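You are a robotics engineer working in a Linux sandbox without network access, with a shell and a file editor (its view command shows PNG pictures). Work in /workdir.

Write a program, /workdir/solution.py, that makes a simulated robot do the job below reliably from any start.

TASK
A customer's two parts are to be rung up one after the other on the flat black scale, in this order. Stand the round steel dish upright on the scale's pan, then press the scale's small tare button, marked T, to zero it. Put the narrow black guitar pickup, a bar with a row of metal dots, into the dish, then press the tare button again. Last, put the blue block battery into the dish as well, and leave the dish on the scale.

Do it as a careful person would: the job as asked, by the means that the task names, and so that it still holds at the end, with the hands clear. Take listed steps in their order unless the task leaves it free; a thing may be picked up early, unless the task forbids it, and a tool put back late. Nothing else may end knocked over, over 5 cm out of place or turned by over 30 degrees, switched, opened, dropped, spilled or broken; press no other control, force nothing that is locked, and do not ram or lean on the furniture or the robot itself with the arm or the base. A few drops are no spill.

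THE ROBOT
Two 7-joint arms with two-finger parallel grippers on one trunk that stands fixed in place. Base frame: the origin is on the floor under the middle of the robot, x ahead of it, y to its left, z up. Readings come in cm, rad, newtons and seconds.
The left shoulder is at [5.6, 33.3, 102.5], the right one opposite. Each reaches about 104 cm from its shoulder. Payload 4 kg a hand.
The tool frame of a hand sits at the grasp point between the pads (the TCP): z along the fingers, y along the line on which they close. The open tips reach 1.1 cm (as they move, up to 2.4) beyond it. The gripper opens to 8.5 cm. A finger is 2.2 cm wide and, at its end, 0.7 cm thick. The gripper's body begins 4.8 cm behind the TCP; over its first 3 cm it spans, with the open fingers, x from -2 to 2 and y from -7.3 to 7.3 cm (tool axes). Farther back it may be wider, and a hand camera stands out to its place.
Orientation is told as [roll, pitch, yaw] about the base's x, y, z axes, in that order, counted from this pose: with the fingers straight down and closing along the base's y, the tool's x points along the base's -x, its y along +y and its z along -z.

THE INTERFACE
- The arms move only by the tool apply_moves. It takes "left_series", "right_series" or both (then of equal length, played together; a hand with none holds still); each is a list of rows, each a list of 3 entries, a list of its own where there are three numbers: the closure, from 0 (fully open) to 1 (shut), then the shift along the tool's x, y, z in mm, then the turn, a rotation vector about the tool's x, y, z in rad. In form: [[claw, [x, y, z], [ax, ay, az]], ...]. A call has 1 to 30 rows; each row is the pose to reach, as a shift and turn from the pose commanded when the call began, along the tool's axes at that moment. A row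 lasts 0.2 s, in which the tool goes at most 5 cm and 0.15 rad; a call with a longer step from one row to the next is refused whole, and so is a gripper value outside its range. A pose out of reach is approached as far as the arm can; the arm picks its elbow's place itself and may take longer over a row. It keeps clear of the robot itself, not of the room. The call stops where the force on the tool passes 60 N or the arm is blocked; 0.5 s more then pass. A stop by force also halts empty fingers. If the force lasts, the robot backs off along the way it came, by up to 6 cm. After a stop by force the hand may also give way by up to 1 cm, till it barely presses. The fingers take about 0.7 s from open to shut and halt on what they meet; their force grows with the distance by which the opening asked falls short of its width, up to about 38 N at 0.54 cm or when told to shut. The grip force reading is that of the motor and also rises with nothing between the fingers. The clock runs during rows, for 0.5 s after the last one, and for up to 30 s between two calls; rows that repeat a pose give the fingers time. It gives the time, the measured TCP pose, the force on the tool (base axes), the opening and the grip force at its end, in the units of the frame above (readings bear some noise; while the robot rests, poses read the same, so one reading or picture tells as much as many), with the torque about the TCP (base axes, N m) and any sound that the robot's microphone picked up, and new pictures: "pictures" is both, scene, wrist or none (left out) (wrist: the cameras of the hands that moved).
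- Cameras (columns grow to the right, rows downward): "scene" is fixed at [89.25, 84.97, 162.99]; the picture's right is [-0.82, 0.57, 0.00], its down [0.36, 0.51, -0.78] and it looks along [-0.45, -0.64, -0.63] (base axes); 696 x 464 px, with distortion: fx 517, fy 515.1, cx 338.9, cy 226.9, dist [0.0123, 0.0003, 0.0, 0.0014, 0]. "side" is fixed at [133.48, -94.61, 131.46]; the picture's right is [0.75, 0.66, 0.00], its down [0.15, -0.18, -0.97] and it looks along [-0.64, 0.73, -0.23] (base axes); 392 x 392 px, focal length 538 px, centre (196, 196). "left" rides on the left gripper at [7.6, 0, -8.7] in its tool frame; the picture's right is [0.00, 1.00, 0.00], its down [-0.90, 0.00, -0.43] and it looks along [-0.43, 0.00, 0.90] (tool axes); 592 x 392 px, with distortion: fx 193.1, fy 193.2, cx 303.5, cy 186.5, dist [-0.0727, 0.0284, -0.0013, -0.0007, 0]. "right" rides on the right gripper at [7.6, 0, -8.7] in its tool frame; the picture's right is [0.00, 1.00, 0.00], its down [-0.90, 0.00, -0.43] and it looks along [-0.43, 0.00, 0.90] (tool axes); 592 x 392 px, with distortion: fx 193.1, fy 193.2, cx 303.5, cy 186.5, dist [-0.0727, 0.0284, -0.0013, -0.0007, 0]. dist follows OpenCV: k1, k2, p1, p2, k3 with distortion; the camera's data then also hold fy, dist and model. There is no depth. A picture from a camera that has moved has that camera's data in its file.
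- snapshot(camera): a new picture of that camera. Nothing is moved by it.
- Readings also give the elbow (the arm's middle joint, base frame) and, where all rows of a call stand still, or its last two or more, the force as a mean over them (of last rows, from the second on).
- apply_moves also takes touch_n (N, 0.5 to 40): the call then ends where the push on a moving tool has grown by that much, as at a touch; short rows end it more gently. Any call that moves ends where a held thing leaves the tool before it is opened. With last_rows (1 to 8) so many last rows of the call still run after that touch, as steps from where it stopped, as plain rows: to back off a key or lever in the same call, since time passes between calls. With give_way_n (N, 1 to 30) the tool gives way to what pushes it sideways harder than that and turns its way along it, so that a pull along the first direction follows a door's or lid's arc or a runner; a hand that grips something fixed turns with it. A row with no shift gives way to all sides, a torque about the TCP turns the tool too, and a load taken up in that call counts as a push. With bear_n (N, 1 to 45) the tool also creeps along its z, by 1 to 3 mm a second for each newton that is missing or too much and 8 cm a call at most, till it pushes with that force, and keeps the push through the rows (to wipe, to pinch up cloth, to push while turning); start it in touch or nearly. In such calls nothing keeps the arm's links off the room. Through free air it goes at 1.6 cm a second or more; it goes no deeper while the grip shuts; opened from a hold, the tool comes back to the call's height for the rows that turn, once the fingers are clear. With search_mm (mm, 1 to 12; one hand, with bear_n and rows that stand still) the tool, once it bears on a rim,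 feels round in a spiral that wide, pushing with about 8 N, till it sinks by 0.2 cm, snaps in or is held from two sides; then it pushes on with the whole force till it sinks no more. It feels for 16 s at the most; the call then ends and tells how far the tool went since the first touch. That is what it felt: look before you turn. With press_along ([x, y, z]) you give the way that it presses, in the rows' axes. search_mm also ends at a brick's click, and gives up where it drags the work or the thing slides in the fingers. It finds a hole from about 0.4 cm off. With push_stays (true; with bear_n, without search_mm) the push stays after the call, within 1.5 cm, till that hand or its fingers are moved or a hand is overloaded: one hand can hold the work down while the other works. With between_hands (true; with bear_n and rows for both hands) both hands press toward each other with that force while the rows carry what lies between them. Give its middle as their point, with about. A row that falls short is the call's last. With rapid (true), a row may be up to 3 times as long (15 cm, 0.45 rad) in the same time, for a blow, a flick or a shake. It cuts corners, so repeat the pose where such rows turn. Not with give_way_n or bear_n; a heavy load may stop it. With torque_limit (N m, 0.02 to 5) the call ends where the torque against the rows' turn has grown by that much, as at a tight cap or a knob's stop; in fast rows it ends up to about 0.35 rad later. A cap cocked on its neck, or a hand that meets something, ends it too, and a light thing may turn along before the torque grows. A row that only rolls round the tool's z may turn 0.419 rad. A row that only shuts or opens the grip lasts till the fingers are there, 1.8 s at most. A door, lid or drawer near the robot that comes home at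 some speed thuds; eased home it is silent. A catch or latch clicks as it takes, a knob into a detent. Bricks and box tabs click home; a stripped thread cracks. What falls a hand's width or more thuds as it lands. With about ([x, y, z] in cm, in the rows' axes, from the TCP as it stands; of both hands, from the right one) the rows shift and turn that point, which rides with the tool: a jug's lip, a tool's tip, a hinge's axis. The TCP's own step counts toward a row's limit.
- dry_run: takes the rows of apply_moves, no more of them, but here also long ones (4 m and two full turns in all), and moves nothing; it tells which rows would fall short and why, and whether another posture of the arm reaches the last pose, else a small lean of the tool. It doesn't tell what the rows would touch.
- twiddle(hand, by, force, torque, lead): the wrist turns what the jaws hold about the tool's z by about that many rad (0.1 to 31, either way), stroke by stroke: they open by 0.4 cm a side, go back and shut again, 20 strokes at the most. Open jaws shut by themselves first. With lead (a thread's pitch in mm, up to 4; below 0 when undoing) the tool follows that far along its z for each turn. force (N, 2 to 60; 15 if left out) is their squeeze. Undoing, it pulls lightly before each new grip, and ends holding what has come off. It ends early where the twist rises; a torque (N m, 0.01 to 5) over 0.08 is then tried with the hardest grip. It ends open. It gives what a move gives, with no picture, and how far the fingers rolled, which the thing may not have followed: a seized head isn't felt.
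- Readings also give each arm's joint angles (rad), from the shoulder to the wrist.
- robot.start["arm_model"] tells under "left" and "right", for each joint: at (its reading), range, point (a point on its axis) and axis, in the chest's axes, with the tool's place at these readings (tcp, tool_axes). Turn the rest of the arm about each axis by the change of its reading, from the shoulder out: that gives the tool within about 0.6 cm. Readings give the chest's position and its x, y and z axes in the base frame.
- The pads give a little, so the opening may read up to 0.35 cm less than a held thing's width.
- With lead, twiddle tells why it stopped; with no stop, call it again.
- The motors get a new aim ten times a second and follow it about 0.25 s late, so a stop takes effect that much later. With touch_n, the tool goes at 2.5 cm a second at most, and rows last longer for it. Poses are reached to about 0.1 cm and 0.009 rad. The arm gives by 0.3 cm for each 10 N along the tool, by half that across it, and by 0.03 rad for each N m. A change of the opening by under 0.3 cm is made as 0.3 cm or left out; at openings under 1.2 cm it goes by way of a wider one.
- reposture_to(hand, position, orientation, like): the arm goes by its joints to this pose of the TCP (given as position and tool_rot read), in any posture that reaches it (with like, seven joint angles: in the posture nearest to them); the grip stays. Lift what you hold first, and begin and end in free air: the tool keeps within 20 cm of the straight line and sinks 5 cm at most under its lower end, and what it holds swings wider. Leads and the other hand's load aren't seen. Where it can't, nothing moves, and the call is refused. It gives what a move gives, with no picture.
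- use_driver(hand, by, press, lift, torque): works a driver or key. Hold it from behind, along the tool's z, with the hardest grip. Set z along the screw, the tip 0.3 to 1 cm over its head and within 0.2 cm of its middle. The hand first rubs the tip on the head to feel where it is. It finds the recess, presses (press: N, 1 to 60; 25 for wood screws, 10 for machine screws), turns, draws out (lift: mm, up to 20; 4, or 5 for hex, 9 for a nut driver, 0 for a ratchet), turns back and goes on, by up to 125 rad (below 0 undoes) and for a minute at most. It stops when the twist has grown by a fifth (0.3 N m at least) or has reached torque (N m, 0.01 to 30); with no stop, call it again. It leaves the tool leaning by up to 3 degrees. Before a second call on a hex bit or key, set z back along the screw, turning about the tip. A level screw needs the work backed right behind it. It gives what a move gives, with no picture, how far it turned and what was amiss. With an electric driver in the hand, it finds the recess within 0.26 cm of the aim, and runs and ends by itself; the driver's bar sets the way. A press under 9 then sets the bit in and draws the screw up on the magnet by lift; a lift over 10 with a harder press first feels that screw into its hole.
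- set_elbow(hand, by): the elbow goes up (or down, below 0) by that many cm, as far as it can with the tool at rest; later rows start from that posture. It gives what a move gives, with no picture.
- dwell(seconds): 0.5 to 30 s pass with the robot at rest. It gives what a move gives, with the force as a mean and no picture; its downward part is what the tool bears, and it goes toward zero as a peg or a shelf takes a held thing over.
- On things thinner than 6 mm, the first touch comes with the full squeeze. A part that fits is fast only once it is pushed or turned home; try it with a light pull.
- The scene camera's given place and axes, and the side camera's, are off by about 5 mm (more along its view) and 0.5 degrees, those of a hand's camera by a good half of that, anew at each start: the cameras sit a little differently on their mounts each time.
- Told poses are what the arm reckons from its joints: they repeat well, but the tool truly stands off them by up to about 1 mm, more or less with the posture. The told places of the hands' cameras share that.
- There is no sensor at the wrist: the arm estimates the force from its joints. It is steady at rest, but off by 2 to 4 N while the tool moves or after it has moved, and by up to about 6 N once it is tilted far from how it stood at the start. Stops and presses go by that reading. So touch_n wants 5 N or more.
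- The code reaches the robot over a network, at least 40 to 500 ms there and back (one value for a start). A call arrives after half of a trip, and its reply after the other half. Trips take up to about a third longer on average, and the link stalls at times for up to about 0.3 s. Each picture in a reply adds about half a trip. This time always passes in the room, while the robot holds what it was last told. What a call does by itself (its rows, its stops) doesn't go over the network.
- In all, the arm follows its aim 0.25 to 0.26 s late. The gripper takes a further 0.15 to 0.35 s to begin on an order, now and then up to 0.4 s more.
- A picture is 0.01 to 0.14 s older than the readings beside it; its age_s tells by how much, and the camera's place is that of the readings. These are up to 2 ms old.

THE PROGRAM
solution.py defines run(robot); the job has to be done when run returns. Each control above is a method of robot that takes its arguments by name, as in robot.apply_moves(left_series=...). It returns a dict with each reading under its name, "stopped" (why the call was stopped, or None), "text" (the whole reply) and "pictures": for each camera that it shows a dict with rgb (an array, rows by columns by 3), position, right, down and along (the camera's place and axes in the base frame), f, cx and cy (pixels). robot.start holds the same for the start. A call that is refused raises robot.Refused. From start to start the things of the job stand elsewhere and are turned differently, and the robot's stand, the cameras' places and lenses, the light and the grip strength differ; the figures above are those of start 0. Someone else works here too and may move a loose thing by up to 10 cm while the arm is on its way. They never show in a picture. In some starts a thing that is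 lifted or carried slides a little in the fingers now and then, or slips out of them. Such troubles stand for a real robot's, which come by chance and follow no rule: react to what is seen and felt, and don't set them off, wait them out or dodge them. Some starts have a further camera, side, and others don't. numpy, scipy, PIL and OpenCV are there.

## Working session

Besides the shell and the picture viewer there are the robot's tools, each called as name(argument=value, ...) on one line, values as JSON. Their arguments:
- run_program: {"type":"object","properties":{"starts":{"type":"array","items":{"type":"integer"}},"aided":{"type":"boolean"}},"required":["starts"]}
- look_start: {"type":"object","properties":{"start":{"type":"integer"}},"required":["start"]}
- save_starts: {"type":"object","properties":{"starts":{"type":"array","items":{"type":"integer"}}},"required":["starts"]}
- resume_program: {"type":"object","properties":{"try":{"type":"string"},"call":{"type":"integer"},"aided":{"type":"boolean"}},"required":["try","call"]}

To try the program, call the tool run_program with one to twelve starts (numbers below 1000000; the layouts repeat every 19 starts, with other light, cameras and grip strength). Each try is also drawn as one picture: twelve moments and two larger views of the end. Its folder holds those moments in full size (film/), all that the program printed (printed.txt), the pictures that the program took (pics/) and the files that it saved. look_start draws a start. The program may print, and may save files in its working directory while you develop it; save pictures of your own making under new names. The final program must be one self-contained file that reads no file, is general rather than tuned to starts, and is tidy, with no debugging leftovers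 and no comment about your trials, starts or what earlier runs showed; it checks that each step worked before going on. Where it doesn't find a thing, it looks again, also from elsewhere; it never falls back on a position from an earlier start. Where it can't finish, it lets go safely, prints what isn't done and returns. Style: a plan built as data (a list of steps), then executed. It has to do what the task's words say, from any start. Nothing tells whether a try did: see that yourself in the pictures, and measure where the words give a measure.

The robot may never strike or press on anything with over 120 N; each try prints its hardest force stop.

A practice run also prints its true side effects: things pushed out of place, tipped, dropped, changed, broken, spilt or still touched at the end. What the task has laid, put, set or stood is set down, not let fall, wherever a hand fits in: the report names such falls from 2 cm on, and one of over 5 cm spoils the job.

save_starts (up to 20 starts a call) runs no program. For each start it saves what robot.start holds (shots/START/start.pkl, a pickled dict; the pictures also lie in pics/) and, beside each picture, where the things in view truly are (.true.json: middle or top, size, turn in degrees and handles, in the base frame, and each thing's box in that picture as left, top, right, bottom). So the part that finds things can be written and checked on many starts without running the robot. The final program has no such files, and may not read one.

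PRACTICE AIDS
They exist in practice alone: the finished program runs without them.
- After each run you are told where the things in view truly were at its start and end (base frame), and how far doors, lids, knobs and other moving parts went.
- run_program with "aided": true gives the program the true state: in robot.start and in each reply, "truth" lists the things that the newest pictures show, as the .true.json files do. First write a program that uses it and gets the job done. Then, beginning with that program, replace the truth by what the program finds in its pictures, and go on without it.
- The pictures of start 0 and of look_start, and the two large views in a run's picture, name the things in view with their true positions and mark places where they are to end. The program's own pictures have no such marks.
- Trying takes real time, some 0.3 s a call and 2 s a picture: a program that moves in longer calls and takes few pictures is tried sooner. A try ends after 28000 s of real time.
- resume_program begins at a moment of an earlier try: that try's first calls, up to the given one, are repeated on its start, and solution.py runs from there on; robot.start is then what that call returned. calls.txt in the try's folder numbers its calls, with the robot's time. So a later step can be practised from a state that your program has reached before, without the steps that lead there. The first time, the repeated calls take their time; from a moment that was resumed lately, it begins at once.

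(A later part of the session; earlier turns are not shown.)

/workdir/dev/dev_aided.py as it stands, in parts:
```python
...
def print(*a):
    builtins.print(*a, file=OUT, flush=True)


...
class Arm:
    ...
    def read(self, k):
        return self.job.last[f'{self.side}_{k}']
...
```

```bash
cd /workdir && cut -c1-260 runs/008_start1/dbg.txt
```

```text
STEP survey () {} clock 0.0
view0 left [ 50.99  33.04 116.99  -0.     0.45   0.  ] 8.53 [('ts dish', [64.6, 22.3, 92.2], -160.0, 0), ('ale pan', [69.8, 0.0, 91.9], -90.0, None), (' pickup', [75.0, -17.5, 90.9], 31.0, 0), ('battery', [60.2, -46.7, 92.5], 114.0, 0)]
view1 right [ 50.99 -33.   117.01  -0.     0.45   0.  ] 8.53 [('ts dish', [64.6, 22.3, 92.2], -160.0, 0), ('ale pan', [69.8, 0.0, 91.9], -90.0, None), (' pickup', [75.0, -17.5, 90.9], 31.0, 0), ('battery', [60.2, -46.7, 92.5], 114.0, 0)]
  find (view0, scale) -> Box([68.65 -0.42] y0 z90.00 (22.0, 17.0, 1.8))
    fit_dish view0 (Dish([65.38 21.94] z90.00 [0. 0.]), 0.64, 1.00)
  find (view0, dish) -> Dish([65.38 21.94] z90.00 [0. 0.])
  fit_part (view1, pickup) -> (Box([ 75.75 -17.28] y32 z90.00 (8.2, 2.0, 1.6)), 0.83)
  fit_part (view1, pickup) -> (Box([71.09  8.88] y0 z90.00 (8.2, 2.0, 1.6)), 0.33)
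  find (view1, pickup) -> Box([ 75.75 -17.28] y32 z90.00 (8.2, 2.0, 1.6))
  fit_part (view1, battery) -> (Box([ 61.04 -46.7 ] y107 z90.00 (2.6, 1.8, 4.6)), 0.89)
  find (view1, battery) -> Box([ 61.04 -46.7 ] y107 z90.00 (2.6, 1.8, 4.6))
STEP stand_dish () {'tolerance': 1.2} clock 14.1
view2 left [ 60.4    4.01 106.08  -0.49   0.45  -0.  ] 8.53 [('ts dish', [64.6, 22.3, 92.2], -160.0, 0), ('ale pan', [69.8, 0.0, 91.9], -90.0, None), (' pickup', [75.0, -17.5, 90.9], 31.0, 0), ('battery', [60.2, -46.7, 92.5], 114.0, 0)]
  find (view2, scale) -> Box([68.5 -0.2] y-0 z90.00 (22.0, 17.0, 1.8))
view3 left [ 56.    23.72 106.04  -0.19   0.44   0.  ] 8.53 [('ts dish', [64.6, 22.3, 92.2], -160.0, 0), ('ale pan', [69.8, 0.0, 91.9], -90.0, None), (' pickup', [75.0, -17.5, 90.9], 31.0, 0), ('battery', [60.2, -46.7, 92.5], 114.0, 0)]
    fit_dish view3 (Dish([65.19 22.  ] z90.00 [0. 0.]), 0.76, 1.00)
    fit_dish view3 (Dish([63.94 20.62] z90.00 [0. 0.]), 0.37, 1.00)
    fit_dish view3 (Dish([63.81 23.56] z90.00 [0. 0.]), 0.35, 1.00)
  find (view3, dish) -> Dish([65.19 22.  ] z90.00 [0. 0.])
    fit_dish view3 (Dish([65.19 22.  ] z90.00 [0. 0.]), 0.76, 1.00)
    fit_dish view3 (Dish([63.94 20.62] z90.00 [0. 0.]), 0.37, 1.00)
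    fit_dish view3 (Dish([63.81 23.56] z90.00 [0. 0.]), 0.35, 1.00)
  find (view3, dish) -> Dish([65.19 22.  ] z90.00 [0. 0.])
  dish_grasp (left) -> (Grasp([ 0.  -7.2] d4.10 t0.00 o3.5), 1.38)
    left 1 [ 56.    23.67 106.02  -0.19   0.44   0.  ] w 3.55 F [-0.4, 0.5, 2.9]   
view4 left [56.28 23.71 98.97  1.39 -0.   -0.35] 3.55 [('ts dish', [64.6, 22.3, 92.2], -160.0, 0), ('ale pan', [69.8, 0.0, 91.9], -90.0, None), (' pickup', [75.0, -17.5, 90.9], 31.0, 0), ('battery', [60.2, -46.7, 92.5], 114.0, 0)]
    fit_dish view4 (Dish([65.   22.75] z90.00 [0. 0.]), 0.67, 0.86)
  still_there (left, dish) -> True
    left 1 [56.41 24.39 98.58  1.39 -0.   -0.35] w 3.55 F [0.2, -0.2, 0.7]   
  feel_to (left) -> 0.03
view5 left [57.9  24.08 94.1   1.38 -0.   -0.34] 3.55 [('ts dish', [64.6, 22.3, 92.2], -160.0, 0), ('ale pan', [69.8, 0.0, 91.9], -90.0, None), (' pickup', [75.0, -17.5, 90.9], 31.0, 0), ('battery', [60.2, -46.7, 92.5], 114.0, 0)]
    fit_dish view5 (Dish([65.31 22.56] z90.00 [0. 0.]), 0.61, 0.77)
  still_there (left, dish) -> True
    left 1 [57.88 24.   94.15  1.38 -0.   -0.34] w 0.28 F [-1.1, -1.8, 2.7]   
  pick (left, dish) -> True
  carry (left, dish) -> True
view6 right [ 50.99 -33.   117.01  -0.     0.45   0.  ] 8.53 [('ts dish', [70.5, 0.3, 97.0], -169.0, 2), ('ale pan', [69.8, 0.0, 91.9], -90.0, None), (' pickup', [75.0, -17.5, 90.9], 31.0, 0), ('battery', [60.2, -46.7, 92.5], 114.0, 0)]
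  find (view6, scale) -> Box([68.95  0.81] y0 z90.00 (22.0, 17.0, 1.8))
    left 17 [63.9   3.12 95.89  1.1   0.   -0.36] w 0.28 F [-0.7, 0.1, 2.0] STOP stopped in row 15 (left hand): the force on the tool changed by as much as  
  feel_to (left) -> 1.19
    left 1 [63.91  3.12 95.91  1.09  0.   -0.35] w 3.0 F [-0.4, -0.7, 2.5]   
  set_down (left, dish) -> None
    left 1 [ 60.11   4.33 106.05  -0.49   0.45  -0.  ] w 8.47 F [-0.4, 1.1, 2.3]   
view7 left [ 60.11   4.33 106.05  -0.49   0.45  -0.  ] 8.47 [('ts dish', [70.3, 0.1, 94.0], -170.0, 0), ('ale pan', [69.8, 0.0, 91.9], -90.0, None), (' pickup', [75.0, -17.5, 90.9], 31.0, 0), ('battery', [60.2, -46.7, 92.5], 114.0, 0)]
    fit_dish view7 (Dish([70.75 -0.45] z91.80 [0. 0.]), 0.62, 1.00)
    fit_dish view7 (Dish([70.75 -0.45] z91.80 [0. 0.]), 0.62, 1.00)
    fit_dish view7 (Dish([70.75 -0.45] z91.80 [0. 0.]), 0.62, 1.00)
  find (view7, dish) -> Dish([70.75 -0.45] z91.80 [0. 0.])
  find (view7, scale) -> Box([68.45 -0.22] y-0 z90.00 (22.0, 17.0, 1.8))
    fit_dish view7 (Dish([70.75 -0.45] z91.80 [0. 0.]), 0.62, 1.00)
    fit_dish view7 (Dish([70.75 -0.45] z91.80 [0. 0.]), 0.62, 1.00)
    fit_dish view7 (Dish([70.75 -0.45] z91.80 [0. 0.]), 0.62, 1.00)
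  find (view7, dish) -> Dish([70.75 -0.45] z91.80 [0. 0.])
view8 left [ 62.34   3.97 105.97  -0.48   0.44  -0.  ] 8.47 [('ts dish', [70.3, 0.1, 94.0], -170.0, 0), ('ale pan', [69.8, 0.0, 91.9], -90.0, None), (' pickup', [75.0, -17.5, 90.9], 31.0, 0), ('battery', [60.2, -46.7, 92.5], 114.0, 0)]
    fit_dish view8 (Dish([70.75 -0.45] z91.80 [0. 0.]), 0.62, 1.00)
    fit_dish view8 (Dish([68.88  0.18] z91.80 [0. 0.]), 0.36, 1.00)
    fit_dish view8 (Dish([70.75 -0.45] z91.80 [0. 0.]), 0.62, 1.00)
  find (view8, dish) -> Dish([70.75 -0.45] z91.80 [0. 0.])
  find (view8, scale) -> Box([68.33 -0.17] y-1 z90.00 (22.0, 17.0, 1.8))
    fit_dish view8 (Dish([70.75 -0.45] z91.80 [0. 0.]), 0.62, 1.00)
    fit_dish view8 (Dish([68.88  0.18] z91.80 [0. 0.]), 0.36, 1.00)
    fit_dish view8 (Dish([70.75 -0.45] z91.80 [0. 0.]), 0.62, 1.00)
  find (view8, dish) -> Dish([70.75 -0.45] z91.80 [0. 0.])
STEP tare () {} clock 50.4
view9 right [ 59.9   -4.5  105.94   0.49   0.44  -0.  ] 8.53 [('ts dish', [70.3, 0.1, 94.0], -170.0, 0), ('ale pan', [69.8, 0.0, 91.9], -90.0, None), (' pickup', [75.0, -17.5, 90.9], 31.0, 0), ('battery', [60.2, -46.7, 92.5], 114.0, 0)]
    fit_dish view9 (Dish([71.01  0.58] z91.80 [0. 0.]), 0.66, 1.00)
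    fit_dish view9 (Dish([71.01  0.58] z91.80 [0. 0.]), 0.66, 1.00)
  find (view9, dish) -> Dish([71.01  0.58] z91.80 [0. 0.])
  find (view9, scale) -> Box([68.62  0.63] y0 z90.00 (22.0, 17.0, 1.8))
    fit_dish view9 (Dish([71.01  0.58] z91.80 [0. 0.]), 0.66, 1.00)
    fit_dish view9 (Dish([71.01  0.58] z91.80 [0. 0.]), 0.66, 1.00)
  find (view9, dish) -> Dish([71.01  0.58] z91.80 [0. 0.])
  press_pose (right) -> [60.02 -4.87 94.5  -0.    0.    0.  ]
    right 1 [ 59.89  -4.54 105.95   0.49   0.44  -0.  ] w 0.0 F [-0.4, -1.3, 1.9]   
    right 1 [60.04 -4.86 95.75  0.    0.    0.  ] w 0.0 F [-0.3, -1.5, 2.6]   
    right 17 [59.96 -4.81 94.35  0.    0.   -0.  ] w 0.0 F [-1.4, 0.0, 3.3] STOP stopped in row 14 (right hand): the force on the tool changed by as much as click
  feel_to (right) -> 1.05
  press_button (right) -> True
    right 1 [ 60.24  -3.93 106.03   0.5    0.45  -0.  ] w 8.47 F [-1.8, 0.0, 1.4]   
view10 right [ 60.24  -3.93 106.03   0.5    0.45  -0.  ] 8.47 [('ts dish', [70.3, 0.1, 94.0], -170.0, 0), ('ale pan', [69.8, 0.0, 91.9], -90.0, None), (' pickup', [75.0, -17.5, 90.9], 31.0, 0), ('battery', [60.2, -46.7, 92.5], 114.0, 0)]
    fit_dish view10 (Dish([71.06  0.5 ] z91.85 [0. 0.]), 0.68, 1.00)
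    fit_dish view10 (Dish([71.   0.5] z91.85 [0. 0.]), 0.68, 1.00)
    fit_dish view10 (Dish([71.06  0.5 ] z91.85 [0. 0.]), 0.68, 1.00)
  find (view10, dish) -> Dish([71.   0.5] z91.85 [0. 0.])
  find (view10, scale) -> Box([68.58  0.7 ] y0 z90.05 (22.0, 17.0, 1.8))
    fit_dish view10 (Dish([71.06  0.5 ] z91.85 [0. 0.]), 0.68, 1.00)
    fit_dish view10 (Dish([71.   0.5] z91.85 [0. 0.]), 0.68, 1.00)
    fit_dish view10 (Dish([71.06  0.5 ] z91.85 [0. 0.]), 0.68, 1.00)
  find (view10, dish) -> Dish([71.   0.5] z91.85 [0. 0.])
  text_length (view10) -> 3.00
STEP put_in_dish () {'name': 'pickup', 'aside': 2.1} clock 71.6
view11 right [ 69.95 -18.58 102.96   0.23   0.45   0.  ] 8.47 [('ts dish', [70.3, 0.1, 94.0], -170.0, 0), ('ale pan', [69.8, 0.0, 91.9], -90.0, None), (' pickup', [75.0, -17.5, 90.9], 31.0, 0), ('battery', [60.2, -46.7, 92.5], 114.0, 0)]
    fit_dish view11 (Dish([71.    0.91] z91.85 [0. 0.]), 0.72, 1.00)
    fit_dish view11 (Dish([70.25 -2.46] z91.85 [0. 0.]), 0.32, 1.00)
    fit_dish view11 (Dish([71.    0.91] z91.85 [0. 0.]), 0.71, 1.00)
  find (view11, dish) -> Dish([71.    0.91] z91.85 [0. 0.])
  find (view11, scale) -> Box([68.45  0.67] y0 z90.05 (22.0, 17.0, 1.8))
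    fit_dish view11 (Dish([71.    0.91] z91.85 [0. 0.]), 0.72, 1.00)
    fit_dish view11 (Dish([70.25 -2.46] z91.85 [0. 0.]), 0.32, 1.00)
    fit_dish view11 (Dish([71.    0.91] z91.85 [0. 0.]), 0.71, 1.00)
  find (view11, dish) -> Dish([71.    0.91] z91.85 [0. 0.])
  fit_part (view11, pickup) -> (Box([ 75.5  -17.22] y31 z90.05 (8.2, 2.0, 1.6)), 0.88)
  fit_part (view11, pickup) -> (Box([55.28  3.89] y147 z90.05 (8.2, 2.0, 1.6)), 0.11)
  find (view11, pickup) -> Box([ 75.5  -17.22] y31 z90.05 (8.2, 2.0, 1.6))
  part_grasp (right, pickup) -> (Grasp([0.27 0.  ] d2.85 t0.25 o5.0), 0.53, (8.20, 2.00, 1.60), 4.33)
    right 1 [ 69.93 -18.55 102.99   0.23   0.45   0.  ] w 5.0 F [-2.1, 0.7, 2.3]   
view12 right [ 75.21 -17.43  98.17   0.53   0.25   0.  ] 5.0 [('ts dish', [70.3, 0.1, 94.0], -170.0, 0), ('ale pan', [69.8, 0.0, 91.9], -90.0, None), (' pickup', [75.0, -17.5, 90.9], 31.0, 0), ('battery', [60.2, -46.7, 92.5], 114.0, 0)]
  fit_part (view12, pickup) -> (Box([ 75.8  -16.84] y30 z90.05 (8.2, 2.0, 1.6)), 0.87)
  still_there (right, pickup) -> True
    right 1 [ 75.63 -16.97  97.61   0.54   0.25   0.  ] w 5.0 F [-1.8, -1.1, 0.2]   
  feel_to (right) -> 0.03
view13 right [ 75.55 -16.96  92.88   0.54   0.25  -0.  ] 5.0 [('ts dish', [70.3, 0.1, 94.0], -170.0, 0), ('ale pan', [69.8, 0.0, 91.9], -90.0, None), (' pickup', [75.0, -17.5, 90.9], 31.0, 0), ('battery', [60.2, -46.7, 92.5], 114.0, 0)]
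  fit_part (view13, pickup) -> (Box([ 75.65 -16.84] y30 z90.05 (8.2, 2.0, 1.6)), 0.84)
  still_there (right, pickup) -> True
    right 1 [ 75.55 -16.97  92.94   0.54   0.25  -0.01] w 1.8 F [-0.5, -0.7, 2.3]   
  pick (right, pickup) -> True
  spot_in_dish (right, pickup) -> ([70.02  2.77], 0.48)
  carry (right, pickup) -> True
view14 right [ 69.81   2.65 100.92   0.48   0.25   0.  ] 1.8 [('ts dish', [70.3, 0.1, 94.0], -170.0, 0), ('ale pan', [69.8, 0.0, 91.9], -90.0, None), (' pickup', [69.1, 2.3, 98.9], 28.0, 1), ('battery', [60.2, -46.7, 92.5], 114.0, 0)]
    fit_dish view14 (Dish([71.06  0.54] z91.85 [0. 0.]), 0.64, 0.69)
    fit_dish view14 (Dish([69.25  1.35] z91.85 [0. 0.]), 0.30, 0.65)
    fit_dish view14 (Dish([72.68  0.91] z91.85 [0. 0.]), 0.41, 0.74)
  find (view14, dish) -> Dish([71.06  0.54] z91.85 [0. 0.])
    right 22 [69.84  2.6  96.15  0.48  0.25  0.  ] w 1.8 F [-1.7, 0.1, 1.9] STOP stopped in row 22 (right hand): the force on the tool changed by as much as 
  feel_to (right) -> 1.30
    right 1 [69.84  2.6  96.15  0.48  0.25  0.  ] w 3.0 F [-1.5, 0.1, 1.5]   
  set_down (right, pickup) -> None
    right 1 [ 64.86  -0.2  103.05   0.51   0.45   0.  ] w 8.53 F [-2.6, -0.3, 2.1]   
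view15 right [ 64.86  -0.2  103.05   0.51   0.45   0.  ] 8.53 [('ts dish', [70.3, 0.1, 94.0], -170.0, 0), ('ale pan', [69.8, 0.0, 91.9], -90.0, None), (' pickup', [69.2, 2.2, 94.1], 28.0, 0), ('battery', [60.2, -46.7, 92.5], 114.0, 0)]
    fit_dish view15 (Dish([70.96  0.41] z91.85 [0. 0.]), 0.69, 0.96)
    fit_dish view15 (Dish([69.39  1.73] z91.85 [0. 0.]), 0.33, 0.98)
    fit_dish view15 (Dish([70.89  0.41] z91.85 [0. 0.]), 0.69, 0.97)
  find (view15, dish) -> Dish([70.89  0.41] z91.85 [0. 0.])
  find (view15, scale) -> Box([68.38  0.65] y0 z90.05 (22.0, 17.0, 1.8))
    fit_dish view15 (Dish([70.96  0.41] z91.85 [0. 0.]), 0.69, 0.96)
    fit_dish view15 (Dish([69.39  1.73] z91.85 [0. 0.]), 0.33, 0.98)
    fit_dish view15 (Dish([70.89  0.41] z91.85 [0. 0.]), 0.69, 0.97)
  find (view15, dish) -> Dish([70.89  0.41] z91.85 [0. 0.])
  fit_part (view15, pickup) -> (Box([69.44  2.56] y27 z93.20 (8.2, 2.0, 1.6)), 0.77)
  fit_part (view15, pickup) -> (Box([55.24  9.36] y167 z90.05 (8.2, 2.0, 1.6)), 0.14)
  find (view15, pickup) -> Box([69.44  2.56] y27 z93.20 (8.2, 2.0, 1.6))
STEP tare () {} clock 98.1
view16 right [ 60.04  -3.85 106.05   0.49   0.44  -0.  ] 8.53 [('ts dish', [70.3, 0.1, 94.0], -170.0, 0), ('ale pan', [69.8, 0.0, 91.9], -90.0, None), (' pickup', [69.2, 2.2, 94.1], 28.0, 0), ('battery', [60.2, -46.7, 92.5], 114.0, 0)]
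    fit_dish view16 (Dish([71.01  0.53] z91.85 [0. 0.]), 0.70, 1.00)
    fit_dish view16 (Dish([71.01  0.53] z91.85 [0. 0.]), 0.70, 1.00)
    fit_dish view16 (Dish([71.01  0.53] z91.85 [0. 0.]), 0.70, 1.00)
  find (view16, dish) -> Dish([71.01  0.53] z91.85 [0. 0.])
  find (view16, scale) -> Box([68.53  0.73] y0 z90.05 (22.0, 17.0, 1.8))
    fit_dish view16 (Dish([71.01  0.53] z91.85 [0. 0.]), 0.70, 1.00)
    fit_dish view16 (Dish([71.01  0.53] z91.85 [0. 0.]), 0.70, 1.00)
    fit_dish view16 (Dish([71.01  0.53] z91.85 [0. 0.]), 0.70, 1.00)
  find (view16, dish) -> Dish([71.01  0.53] z91.85 [0. 0.])
  fit_part (view16, pickup) -> (Box([69.44  2.57] y28 z93.20 (8.2, 2.0, 1.6)), 0.86)
  find (view16, pickup) -> Box([69.44  2.57] y28 z93.20 (8.2, 2.0, 1.6))
  press_pose (right) -> [59.93 -4.77 94.55 -0.    0.    0.  ]
    right 1 [ 60.06  -3.83 106.03   0.49   0.44  -0.  ] w 0.0 F [-0.9, -0.2, 1.2]   
    right 1 [59.97 -4.77 95.82  0.01 -0.    0.  ] w 0.0 F [-1.0, -0.8, 1.8]   
    right 17 [59.91 -4.8  94.34 -0.   -0.    0.  ] w 0.0 F [-0.5, 0.0, 2.8] STOP stopped in row 15 (right hand): the force on the tool changed by as much as click
  feel_to (right) -> 0.99
  press_button (right) -> True
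    right 1 [ 60.16  -3.83 106.03   0.5    0.44  -0.  ] w 8.53 F [-2.0, -0.6, 1.3]   
view17 right [ 60.16  -3.83 106.03   0.5    0.44  -0.  ] 8.53 [('ts dish', [70.3, 0.1, 94.0], -170.0, 0), ('ale pan', [69.8, 0.0, 91.9], -90.0, None), (' pickup', [69.2, 2.2, 94.1], 28.0, 0), ('battery', [60.2, -46.7, 92.5], 114.0, 0)]
    fit_dish view17 (Dish([71.03  0.48] z91.84 [0. 0.]), 0.69, 1.00)
    fit_dish view17 (Dish([71.03  0.48] z91.84 [0. 0.]), 0.69, 1.00)
    fit_dish view17 (Dish([71.03  0.48] z91.84 [0. 0.]), 0.69, 1.00)
  find (view17, dish) -> Dish([71.03  0.48] z91.84 [0. 0.])
  find (view17, scale) -> Box([68.61  0.65] y0 z90.04 (22.0, 17.0, 1.8))
    fit_dish view17 (Dish([71.03  0.48] z91.84 [0. 0.]), 0.69, 1.00)
    fit_dish view17 (Dish([71.03  0.48] z91.84 [0. 0.]), 0.69, 1.00)
    fit_dish view17 (Dish([71.03  0.48] z91.84 [0. 0.]), 0.69, 1.00)
  find (view17, dish) -> Dish([71.03  0.48] z91.84 [0. 0.])
  fit_part (view17, pickup) -> (Box([69.42  2.56] y28 z93.19 (8.2, 2.0, 1.6)), 0.86)
  find (view17, pickup) -> Box([69.42  2.56] y28 z93.19 (8.2, 2.0, 1.6))
  text_length (view17) -> 3.05
STEP put_in_dish () {'name': 'battery', 'aside': -2.6} clock 115.0
view18 right [ 55.44 -45.33 102.85  -0.23   0.45   0.01] 8.53 [('ts dish', [70.3, 0.1, 94.0], -170.0, 0), ('ale pan', [69.8, 0.0, 91.9], -90.0, None), (' pickup', [69.2, 2.2, 94.1], 28.0, 0), ('battery', [60.2, -46.7, 92.5], 114.0, 0)]
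  fit_part (view18, battery) -> (Box([ 60.85 -46.62] y113 z90.04 (2.6, 1.8, 4.6)), 0.90)
  find (view18, battery) -> Box([ 60.85 -46.62] y113 z90.04 (2.6, 1.8, 4.6))
  part_grasp (right, battery) -> (Grasp([0.33 0.  ] d3.62 t0.30 o4.8), -1.16, (2.60, 1.80, 4.60), 32.30)
    right 1 [ 55.44 -45.35 102.85  -0.23   0.45   0.01] w 4.85 F [-2.7, 0.0, 1.7]   
view19 right [ 60.72 -46.27  98.83  -1.16   0.3   -0.  ] 4.85 [('ts dish', [70.3, 0.1, 94.0], -170.0, 0), ('ale pan', [69.8, 0.0, 91.9], -90.0, None), (' pickup', [69.2, 2.2, 94.1], 28.0, 0), ('battery', [60.2, -46.7, 92.5], 114.0, 0)]
  fit_part (view19, battery) -> (Box([ 60.4  -47.07] y113 z90.04 (2.6, 1.8, 4.6)), 0.86)
  still_there (right, battery) -> True
    right 1 [ 60.23 -46.84  98.48  -1.16   0.3    0.  ] w 4.85 F [-0.6, 0.9, 1.8]   
  feel_to (right) -> 0.08
view20 right [ 60.23 -46.72  93.61  -1.16   0.3   -0.01] 4.85 [('ts dish', [70.3, 0.1, 94.0], -170.0, 0), ('ale pan', [69.8, 0.0, 91.9], -90.0, None), (' pickup', [69.2, 2.2, 94.1], 28.0, 0), ('battery', [60.2, -46.7, 92.5], 114.0, 0)]
  fit_part (view20, battery) -> (Box([ 60.4  -46.99] y113 z90.04 (2.6, 1.8, 4.6)), 0.86)
  still_there (right, battery) -> True
    right 1 [ 60.25 -46.73  93.68  -1.16   0.3   -0.  ] w 1.75 F [-0.6, -0.5, 2.2]   
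  pick (right, battery) -> True
  spot_in_dish (right, battery) -> ([72.22 -1.83], 0.48)
  carry (right, battery) -> True
view21 right [ 71.96  -2.07 101.68   0.47   0.3   -0.  ] 1.75 [('ts dish', [70.3, 0.1, 94.0], -170.0, 0), ('ale pan', [69.8, 0.0, 91.9], -90.0, None), (' pickup', [69.2, 2.2, 94.1], 28.0, 0), ('battery', [71.7, -2.2, 99.8], -153.0, 13)]
    fit_dish view21 (Dish([71.03  0.6 ] z91.84 [0. 0.]), 0.64, 0.69)
    fit_dish view21 (Dish([72.22 -1.15] z91.84 [0. 0.]), 0.46, 0.72)
    fit_dish view21 (Dish([71.03  0.6 ] z91.84 [0. 0.]), 0.64, 0.69)
  find (view21, dish) -> Dish([71.03  0.6 ] z91.84 [0. 0.])
    right 22 [71.97 -1.96 97.85  0.48  0.3  -0.  ] w 1.75 F [-1.6, -0.1, 2.1] STOP stopped in row 20 (right hand): the force on the tool changed by as much as 
    right 1 [71.94 -1.92 98.31  0.48  0.3  -0.  ] w 1.75 F [-1.9, 0.3, 0.4]   
    right 11 [71.97 -1.91 97.84  0.48  0.3  -0.  ] w 1.75 F [-0.3, -0.3, 3.0] STOP stopped in row 5 (right hand): the force on the tool changed by as much as  
  feel_to (right) -> 2.23
    right 1 [71.97 -1.91 97.83  0.48  0.3  -0.  ] w 2.92 F [-0.1, 0.0, 2.1]   
  set_down (right, battery) -> None
    right 1 [ 66.85  -4.37 103.01   0.44   0.45   0.01] w 8.53 F [-1.6, 0.5, 2.1]   
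view22 right [ 66.85  -4.37 103.01   0.44   0.45   0.01] 8.53 [('ts dish', [70.3, 0.1, 94.0], -170.0, 0), ('ale pan', [69.8, 0.0, 91.9], -90.0, None), (' pickup', [69.2, 2.2, 94.1], 28.0, 0), ('battery', [72.4, -1.7, 95.7], -152.0, 0)]
    fit_dish view22 (Dish([70.88  0.43] z91.84 [0. 0.]), 0.78, 0.97)
    fit_dish view22 (Dish([70.88  0.43] z91.84 [0. 0.]), 0.78, 0.97)
    fit_dish view22 (Dish([72.13 -1.2 ] z91.84 [0. 0.]), 0.39, 1.00)
  find (view22, dish) -> Dish([70.88  0.43] z91.84 [0. 0.])
  find (view22, scale) -> Box([68.46  0.54] y0 z90.04 (22.0, 17.0, 1.8))
    fit_dish view22 (Dish([70.88  0.43] z91.84 [0. 0.]), 0.78, 0.97)
    fit_dish view22 (Dish([70.88  0.43] z91.84 [0. 0.]), 0.78, 0.97)
    fit_dish view22 (Dish([72.13 -1.2 ] z91.84 [0. 0.]), 0.39, 1.00)
  find (view22, dish) -> Dish([70.88  0.43] z91.84 [0. 0.])
  fit_part (view22, pickup) -> (Box([69.47  2.6 ] y29 z93.19 (8.2, 2.0, 1.6)), 0.85)
  find (view22, pickup) -> Box([69.47  2.6 ] y29 z93.19 (8.2, 2.0, 1.6))
  fit_part (view22, battery) -> (Box([73.07 -1.21] y30 z93.19 (2.6, 1.8, 4.6)), 0.75)
  find (view22, battery) -> Box([73.07 -1.21] y30 z93.19 (2.6, 1.8, 4.6))
STEP check_result () {} clock 148.9
view23 right [ 60.1   -3.94 106.07   0.49   0.45  -0.01] 8.53 [('ts dish', [70.3, 0.1, 94.0], -170.0, 0), ('ale pan', [69.8, 0.0, 91.9], -90.0, None), (' pickup', [69.2, 2.2, 94.1], 28.0, 0), ('battery', [72.4, -1.7, 95.7], -152.0, 0)]
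    fit_dish view23 (Dish([71.02  0.48] z91.84 [0. 0.]), 0.69, 1.00)
    fit_dish view23 (Dish([71.02  0.48] z91.84 [0. 0.]), 0.69, 1.00)
    fit_dish view23 (Dish([71.02  0.48] z91.84 [0. 0.]), 0.70, 1.00)
  find (view23, dish) -> Dish([71.02  0.48] z91.84 [0. 0.])
  find (view23, scale) -> Box([68.61  0.84] y0 z90.04 (22.0, 17.0, 1.8))
    fit_dish view23 (Dish([71.02  0.48] z91.84 [0. 0.]), 0.69, 1.00)
    fit_dish view23 (Dish([71.02  0.48] z91.84 [0. 0.]), 0.69, 1.00)
    fit_dish view23 (Dish([71.02  0.48] z91.84 [0. 0.]), 0.70, 1.00)
  find (view23, dish) -> Dish([71.02  0.48] z91.84 [0. 0.])
  fit_part (view23, pickup) -> (Box([69.5   2.59] y27 z93.19 (8.2, 2.0, 1.6)), 0.86)
  find (view23, pickup) -> Box([69.5   2.59] y27 z93.19 (8.2, 2.0, 1.6))
  fit_part (view23, battery) -> (Box([73.39 -1.12] y17 z93.19 (2.6, 1.8, 4.6)), 0.72)
  find (view23, battery) -> Box([73.39 -1.12] y17 z93.19 (2.6, 1.8, 4.6))
  text_length (view23) -> 4.25
```

View /workdir/runs/008_start1/film.png

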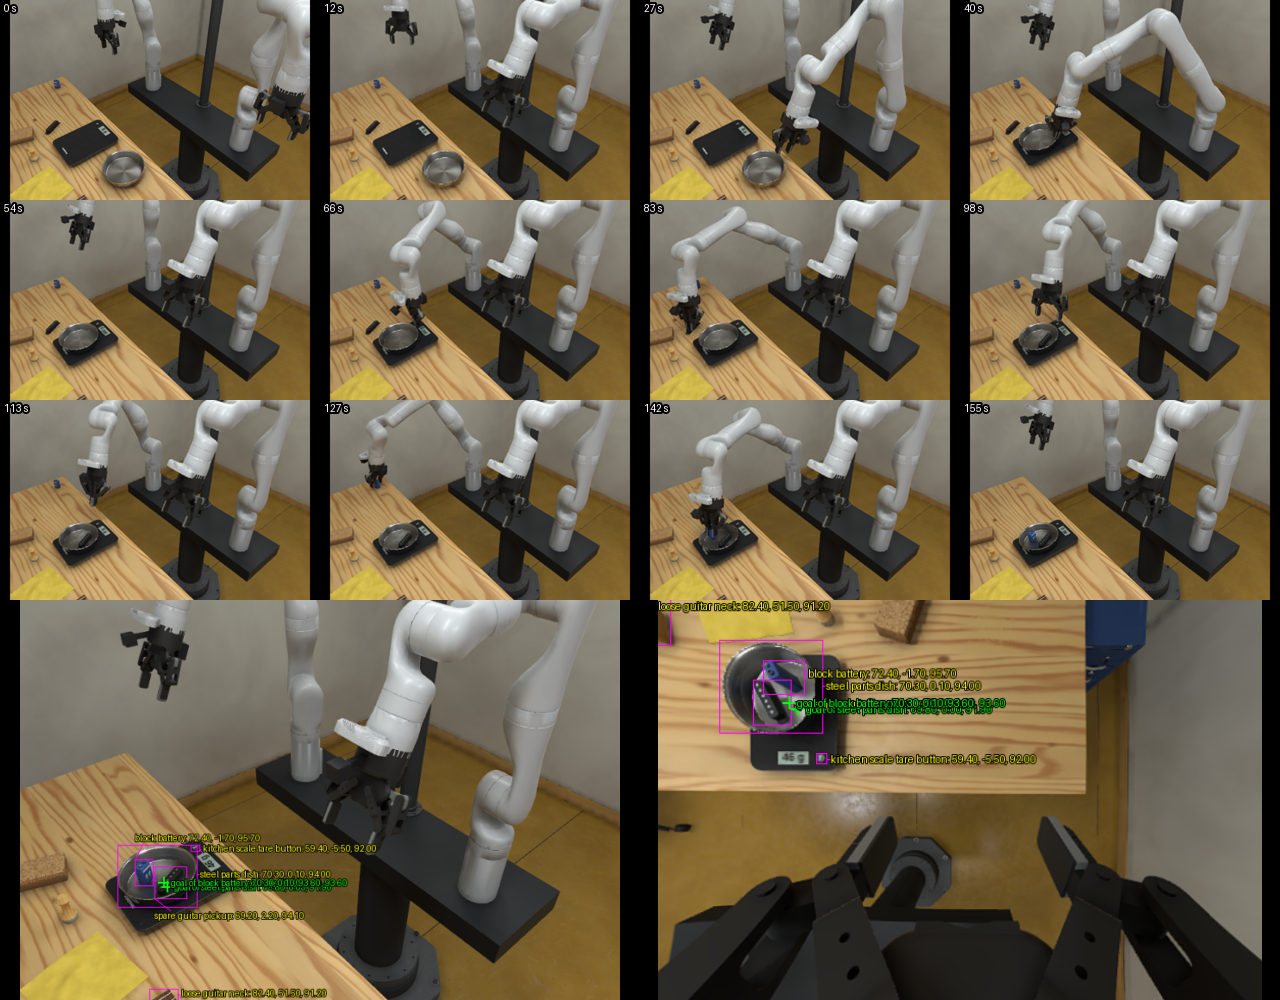

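```bash
cd /workdir && cat > dev/brief.py <<'EOF'
"""Short digest of a try's dbg.txt."""
import sys,re,glob
for pat in sys.argv[1:]:
  for d in sorted(glob.glob('runs/'+pat), key=lambda s:(s[:8],int(s.split('start')[1]))):
    L=open(d+'/dbg.txt').read().split('\n')
    out=[]
    for l in L:
        if l.startswith('STEP'): out.append('| '+l.split()[1][:5]+'@'+l.split()[-1].split('.')[0])
        elif l.startswith('  pick'): out.append('pick' if 'True' in l else 'PICK-NO')
        elif l.startswith('  carry') and 'False' in l: out.append('DROP')
        elif 'still_there' in l and 'False' in l: out.append('GONE')
        elif 'press_button' in l: out.append('click' if 'True' in l else 'NOCLICK')
        elif 'text_length' in l: out.append('t'+l.split()[-1])
        elif 'feel_to' in l: out.append('f'+l.split()[-1])
        elif 'SHORT' in l: out.append('SHORT')
        elif 'drag' in l: out.append('DRAG')
        elif l.startswith('  find') and l.endswith('None'): out.append('no-'+l.split(',')[1].split(')')[0].strip()[:4]+'('+l.split('view')[1].split(',')[0]+')')
        elif 'STOP' in l and 'changed by as much' not in l: out.append('STOP['+l.split('STOP')[1][30:75].strip()+']')
        elif 'Traceback' in l: out.append('CRASH')
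    print(d[5:], ' '.join(out))
EOF
python dev/brief.py '008*'
```

```text
008_start1 | surve@0 | stand@14 f0.03 pick f1.19 | tare@50 f1.05 click t3.00 | put_i@71 f0.03 pick f1.30 | tare@98 f0.99 click t3.05 | put_i@115 f0.08 pick f2.23 | check@148 t4.25
```

run_program(starts=[0,2,3,4,5,6], aided=true)

```text
start 0: the program ran to its end; ended at 173 s after 87 calls; force stops 0; side effects: none; picture: runs/009_start0/film.png
truly, at the start (base frame, cm): steel parts dish middle [62.6, 49.3, 92.2], turned -168.0 degrees; kitchen scale pan top [69.8, 5.0, 91.9], turned -90.0 degrees; kitchen scale tare button middle [59.4, -0.5, 92.0], slid to -0.0 (shut 0.0, open 0.2); spare guitar pickup middle [71.0, -14.8, 90.9], turned -15.0 degrees; block battery middle [71.3, -36.4, 92.5], turned 145.0 degrees
truly, at the end (base frame, cm): steel parts dish middle [69.9, 5.0, 94.0], turned 149.0 degrees; kitchen scale pan top [69.8, 5.0, 91.9], turned -90.0 degrees; kitchen scale tare button middle [59.4, -0.5, 92.0], slid to -0.0 (shut 0.0, open 0.2); spare guitar pickup middle [68.4, 7.1, 94.1], turned 31.0 degrees; block battery middle [71.1, 3.3, 95.7], turned -149.0 degrees; kitchen scale middle [68.0, 5.0, 91.0], turned -90.0 degrees
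truly, parts that move: kitchen scale tare button slides from 0 (shut) to 2 (open) mm: -0 at the start, -0 to 1.6 on the way, -0 at the end; white jig wire turns from -8 (shut) to 22 (open) degrees: 12 at the start, 12 to 12 on the way, 12 at the end
Done: both parts are in the dish on the scale, which was tared before each.

start 2: the program ran to its end; ended at 161 s after 87 calls; force stops 0; side effects: none; picture: runs/009_start2/film.png
truly, at the start (base frame, cm): steel parts dish middle [54.8, 25.8, 92.2], turned 8.0 degrees; kitchen scale pan top [64.8, -5.0, 91.9], turned -90.0 degrees; kitchen scale tare button middle [54.4, -10.5, 92.0], slid to -0.0 (shut 0.0, open 0.2); spare guitar pickup middle [60.6, -19.6, 90.9], turned 45.0 degrees; block battery middle [72.4, -40.9, 92.5], turned -39.0 degrees; kitchen scale middle [63.0, -5.0, 91.0], turned -90.0 degrees
truly, at the end (base frame, cm): steel parts dish middle [64.7, -5.0, 94.0], turned -19.0 degrees; kitchen scale pan top [64.8, -5.0, 91.9], turned -90.0 degrees; kitchen scale tare button middle [54.4, -10.5, 92.0], slid to -0.0 (shut 0.0, open 0.2); spare guitar pickup middle [63.7, -3.0, 94.1], turned 25.0 degrees; block battery middle [66.0, -7.2, 95.7], turned 25.0 degrees; loose guitar neck middle [77.4, 46.5, 91.2], turned -89.0 degrees; kitchen scale middle [63.0, -5.0, 91.0], turned -90.0 degrees; sanding block middle [83.0, -25.0, 91.6], turned -18.0 degrees; white jig wire middle [84.9, 21.3, 92.0], turned to 12.0 degrees (shut -8.0, open 22.0); potentiometer wiring jig middle [86.5, 25.0, 91.6], turned -81.0 degrees
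truly, parts that move: kitchen scale tare button slides from 0 (shut) to 2 (open) mm: -0 at the start, -0 to 1.5 on the way, -0 at the end; white jig wire turns from -8 (shut) to 22 (open) degrees: 12 at the start, 12 to 12 on the way, 12 at the end
Done: both parts are in the dish on the scale, which was tared before each.

start 3: the program ran to its end; ended at 154 s after 87 calls; force stops 0; side effects: none; picture: runs/009_start3/film.png
truly, at the start (base frame, cm): steel parts dish middle [68.1, 21.3, 92.2], turned -35.0 degrees; kitchen scale pan top [74.8, -5.0, 91.9], turned -90.0 degrees; kitchen scale tare button middle [64.4, -10.5, 92.0], slid to -0.0 (shut 0.0, open 0.2); spare guitar pickup middle [76.0, -44.8, 90.9], turned 7.0 degrees; block battery middle [66.4, -28.5, 92.5], turned -7.0 degrees
truly, at the end (base frame, cm): steel parts dish middle [75.0, -4.6, 94.0], turned -54.0 degrees; kitchen scale pan top [74.8, -5.0, 91.9], turned -90.0 degrees; kitchen scale tare button middle [64.4, -10.5, 92.0], slid to -0.0 (shut 0.0, open 0.2); spare guitar pickup middle [74.3, -2.9, 94.1], turned 22.0 degrees; block battery middle [76.3, -7.1, 95.7], turned 22.0 degrees; kitchen scale middle [73.0, -5.0, 91.0], turned -90.0 degrees
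truly, parts that move: kitchen scale tare button slides from 0 (shut) to 2 (open) mm: -0 at the start, -0 to 1.5 on the way, -0 at the end; white jig wire turns from -8 (shut) to 22 (open) degrees: 12 at the start, 12 to 12 on the way, 12 at the end; red pliers handle turns from 0 (shut) to 32 (open) degrees: -0 at the start, -0 to -0 on the way, -0 at the end
Done: both parts are in the dish on the scale, which was tared before each.

start 4: the program ran to its end; ended at 220 s after 98 calls; force stops 0; side effects: none; picture: runs/009_start4/film.png
truly, at the start (base frame, cm): steel parts dish middle [68.4, 47.4, 92.2], turned -95.0 degrees; kitchen scale pan top [69.8, 0.0, 91.9], turned -90.0 degrees; kitchen scale tare button middle [59.4, -5.5, 92.0], slid to -0.0 (shut 0.0, open 0.2); spare guitar pickup middle [63.4, -31.5, 90.9], turned -163.0 degrees; block battery middle [56.8, -20.2, 92.5], turned -78.0 degrees; kitchen scale middle [68.0, 0.0, 91.0], turned -90.0 degrees
truly, at the end (base frame, cm): steel parts dish middle [69.6, 0.4, 94.0], turned -130.0 degrees; kitchen scale pan top [69.8, 0.0, 91.9], turned -90.0 degrees; kitchen scale tare button middle [59.4, -5.5, 92.0], slid to -0.0 (shut 0.0, open 0.2); spare guitar pickup middle [68.6, 2.0, 94.1], turned -152.0 degrees; block battery middle [71.0, -2.0, 95.7], turned -153.0 degrees; loose guitar neck middle [82.4, 51.5, 91.2], turned -89.0 degrees
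truly, parts that move: kitchen scale tare button slides from 0 (shut) to 2 (open) mm: -0 at the start, -0 to 1.5 on the way, -0 at the end; white jig wire turns from -8 (shut) to 22 (open) degrees: 12 at the start, 12 to 12 on the way, 12 at the end; red pliers handle turns from 0 (shut) to 32 (open) degrees: -0 at the start, -0 to -0 on the way, -0 at the end
Done: both parts are in the dish on the scale, which was tared before each.

start 5: the program ran to its end; ended at 161 s after 85 calls; force stops 0; side effects: none; picture: runs/009_start5/film.png
truly, at the start (base frame, cm): steel parts dish middle [64.9, 28.2, 92.2], turned 129.0 degrees; kitchen scale pan top [69.8, -5.0, 91.9], turned -90.0 degrees; kitchen scale tare button middle [59.4, -10.5, 92.0], slid to -0.0 (shut 0.0, open 0.2); spare guitar pickup middle [59.0, -32.3, 90.9], turned -69.0 degrees; block battery middle [78.4, -23.9, 92.5], turned -64.0 degrees; kitchen scale middle [68.0, -5.0, 91.0], turned -90.0 degrees
truly, at the end (base frame, cm): steel parts dish middle [70.2, -4.7, 94.0], turned 107.0 degrees; kitchen scale pan top [69.8, -5.0, 91.9], turned -90.0 degrees; kitchen scale tare button middle [59.4, -10.5, 92.0], slid to -0.0 (shut 0.0, open 0.2); spare guitar pickup middle [68.9, -3.2, 94.1], turned 24.0 degrees; block battery middle [71.3, -7.2, 95.7], turned -112.0 degrees; kitchen scale middle [68.0, -5.0, 91.0], turned -90.0 degrees; loose guitar neck middle [82.4, 46.5, 91.2], turned -89.0 degrees
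truly, parts that move: kitchen scale tare button slides from 0 (shut) to 2 (open) mm: -0 at the start, -0 to 1.5 on the way, -0 at the end; white jig wire turns from -8 (shut) to 22 (open) degrees: 12 at the start, 12 to 12 on the way, 12 at the end
Done: both parts are in the dish on the scale, which was tared before each.

start 6: the program ran to its end; ended at 157 s after 85 calls; force stops 0; side effects: none; picture: runs/009_start6/film.png
truly, at the start (base frame, cm): steel parts dish middle [64.6, 30.0, 92.2], turned -170.0 degrees; kitchen scale pan top [69.8, 0.0, 91.9], turned -90.0 degrees; kitchen scale tare button middle [59.4, -5.5, 92.0], slid to -0.0 (shut 0.0, open 0.2); spare guitar pickup middle [76.4, -31.6, 90.9], turned -69.0 degrees; block battery middle [67.6, -31.2, 92.5], turned 166.0 degrees
truly, at the end (base frame, cm): steel parts dish middle [69.8, 0.3, 94.0], turned 166.0 degrees; kitchen scale pan top [69.8, 0.0, 91.9], turned -90.0 degrees; kitchen scale tare button middle [59.4, -5.5, 92.0], slid to -0.0 (shut 0.0, open 0.2); spare guitar pickup middle [68.8, 2.2, 94.1], turned 28.0 degrees; block battery middle [71.0, -1.9, 95.7], turned -152.0 degrees; loose guitar neck middle [82.4, 51.5, 91.2], turned -89.0 degrees
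truly, parts that move: kitchen scale tare button slides from 0 (shut) to 2 (open) mm: -0 at the start, -0 to 1.5 on the way, -0 at the end; white jig wire turns from -8 (shut) to 22 (open) degrees: 12 at the start, 12 to 12 on the way, 12 at the end
Done: both parts are in the dish on the scale, which was tared before each.
```

```bash
cd /workdir && python dev/brief.py '009*'
```

```text
009_start0 | surve@0 | stand@14 f0.09 pick f1.26 | tare@60 f1.05 click t2.95 | put_i@83 f0.04 pick f1.32 | tare@113 f1.03 click t3.00 | put_i@131 f0.10 pick f1.43 | check@166 t4.20
009_start2 | surve@0 | stand@14 f0.06 pick f1.75 | tare@56 f1.10 click t2.95 | put_i@78 f0.03 pick f1.27 | tare@107 f1.02 click t3.00 | put_i@124 f0.07 pick f1.23 | check@155 t4.20
009_start3 | surve@0 | stand@13 f0.08 pick f1.28 | tare@52 f1.13 click t3.00 | put_i@73 f0.02 pick f1.28 | tare@103 f1.00 click t3.00 | put_i@119 f0.14 pick f1.19 | check@148 t4.20
009_start4 | surve@0 no-batt(1) | stand@15 GONE PICK-NO f0.08 pick f1.22 | tare@91 f1.09 click t3.00 | put_i@117 f0.08 pick f1.29 | tare@153 f0.99 click t3.00 | put_i@174 no-scal(22) f0.07 pick f1.17 | check@212 t4.15
009_start5 | surve@0 | stand@14 f0.06 pick f1.13 | tare@55 f1.18 click t2.95 | put_i@76 f0.07 pick f1.24 | tare@108 f0.95 click t3.00 | put_i@125 no-scal(18) f0.08 pick f1.20 | check@154 t4.20
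009_start6 | surve@0 | stand@14 f0.05 pick f1.24 | tare@52 f1.06 click t3.00 | put_i@74 f0.23 pick f1.22 | tare@105 f1.00 click t3.00 | put_i@122 f0.06 pick f1.69 | check@151 t4.20
```

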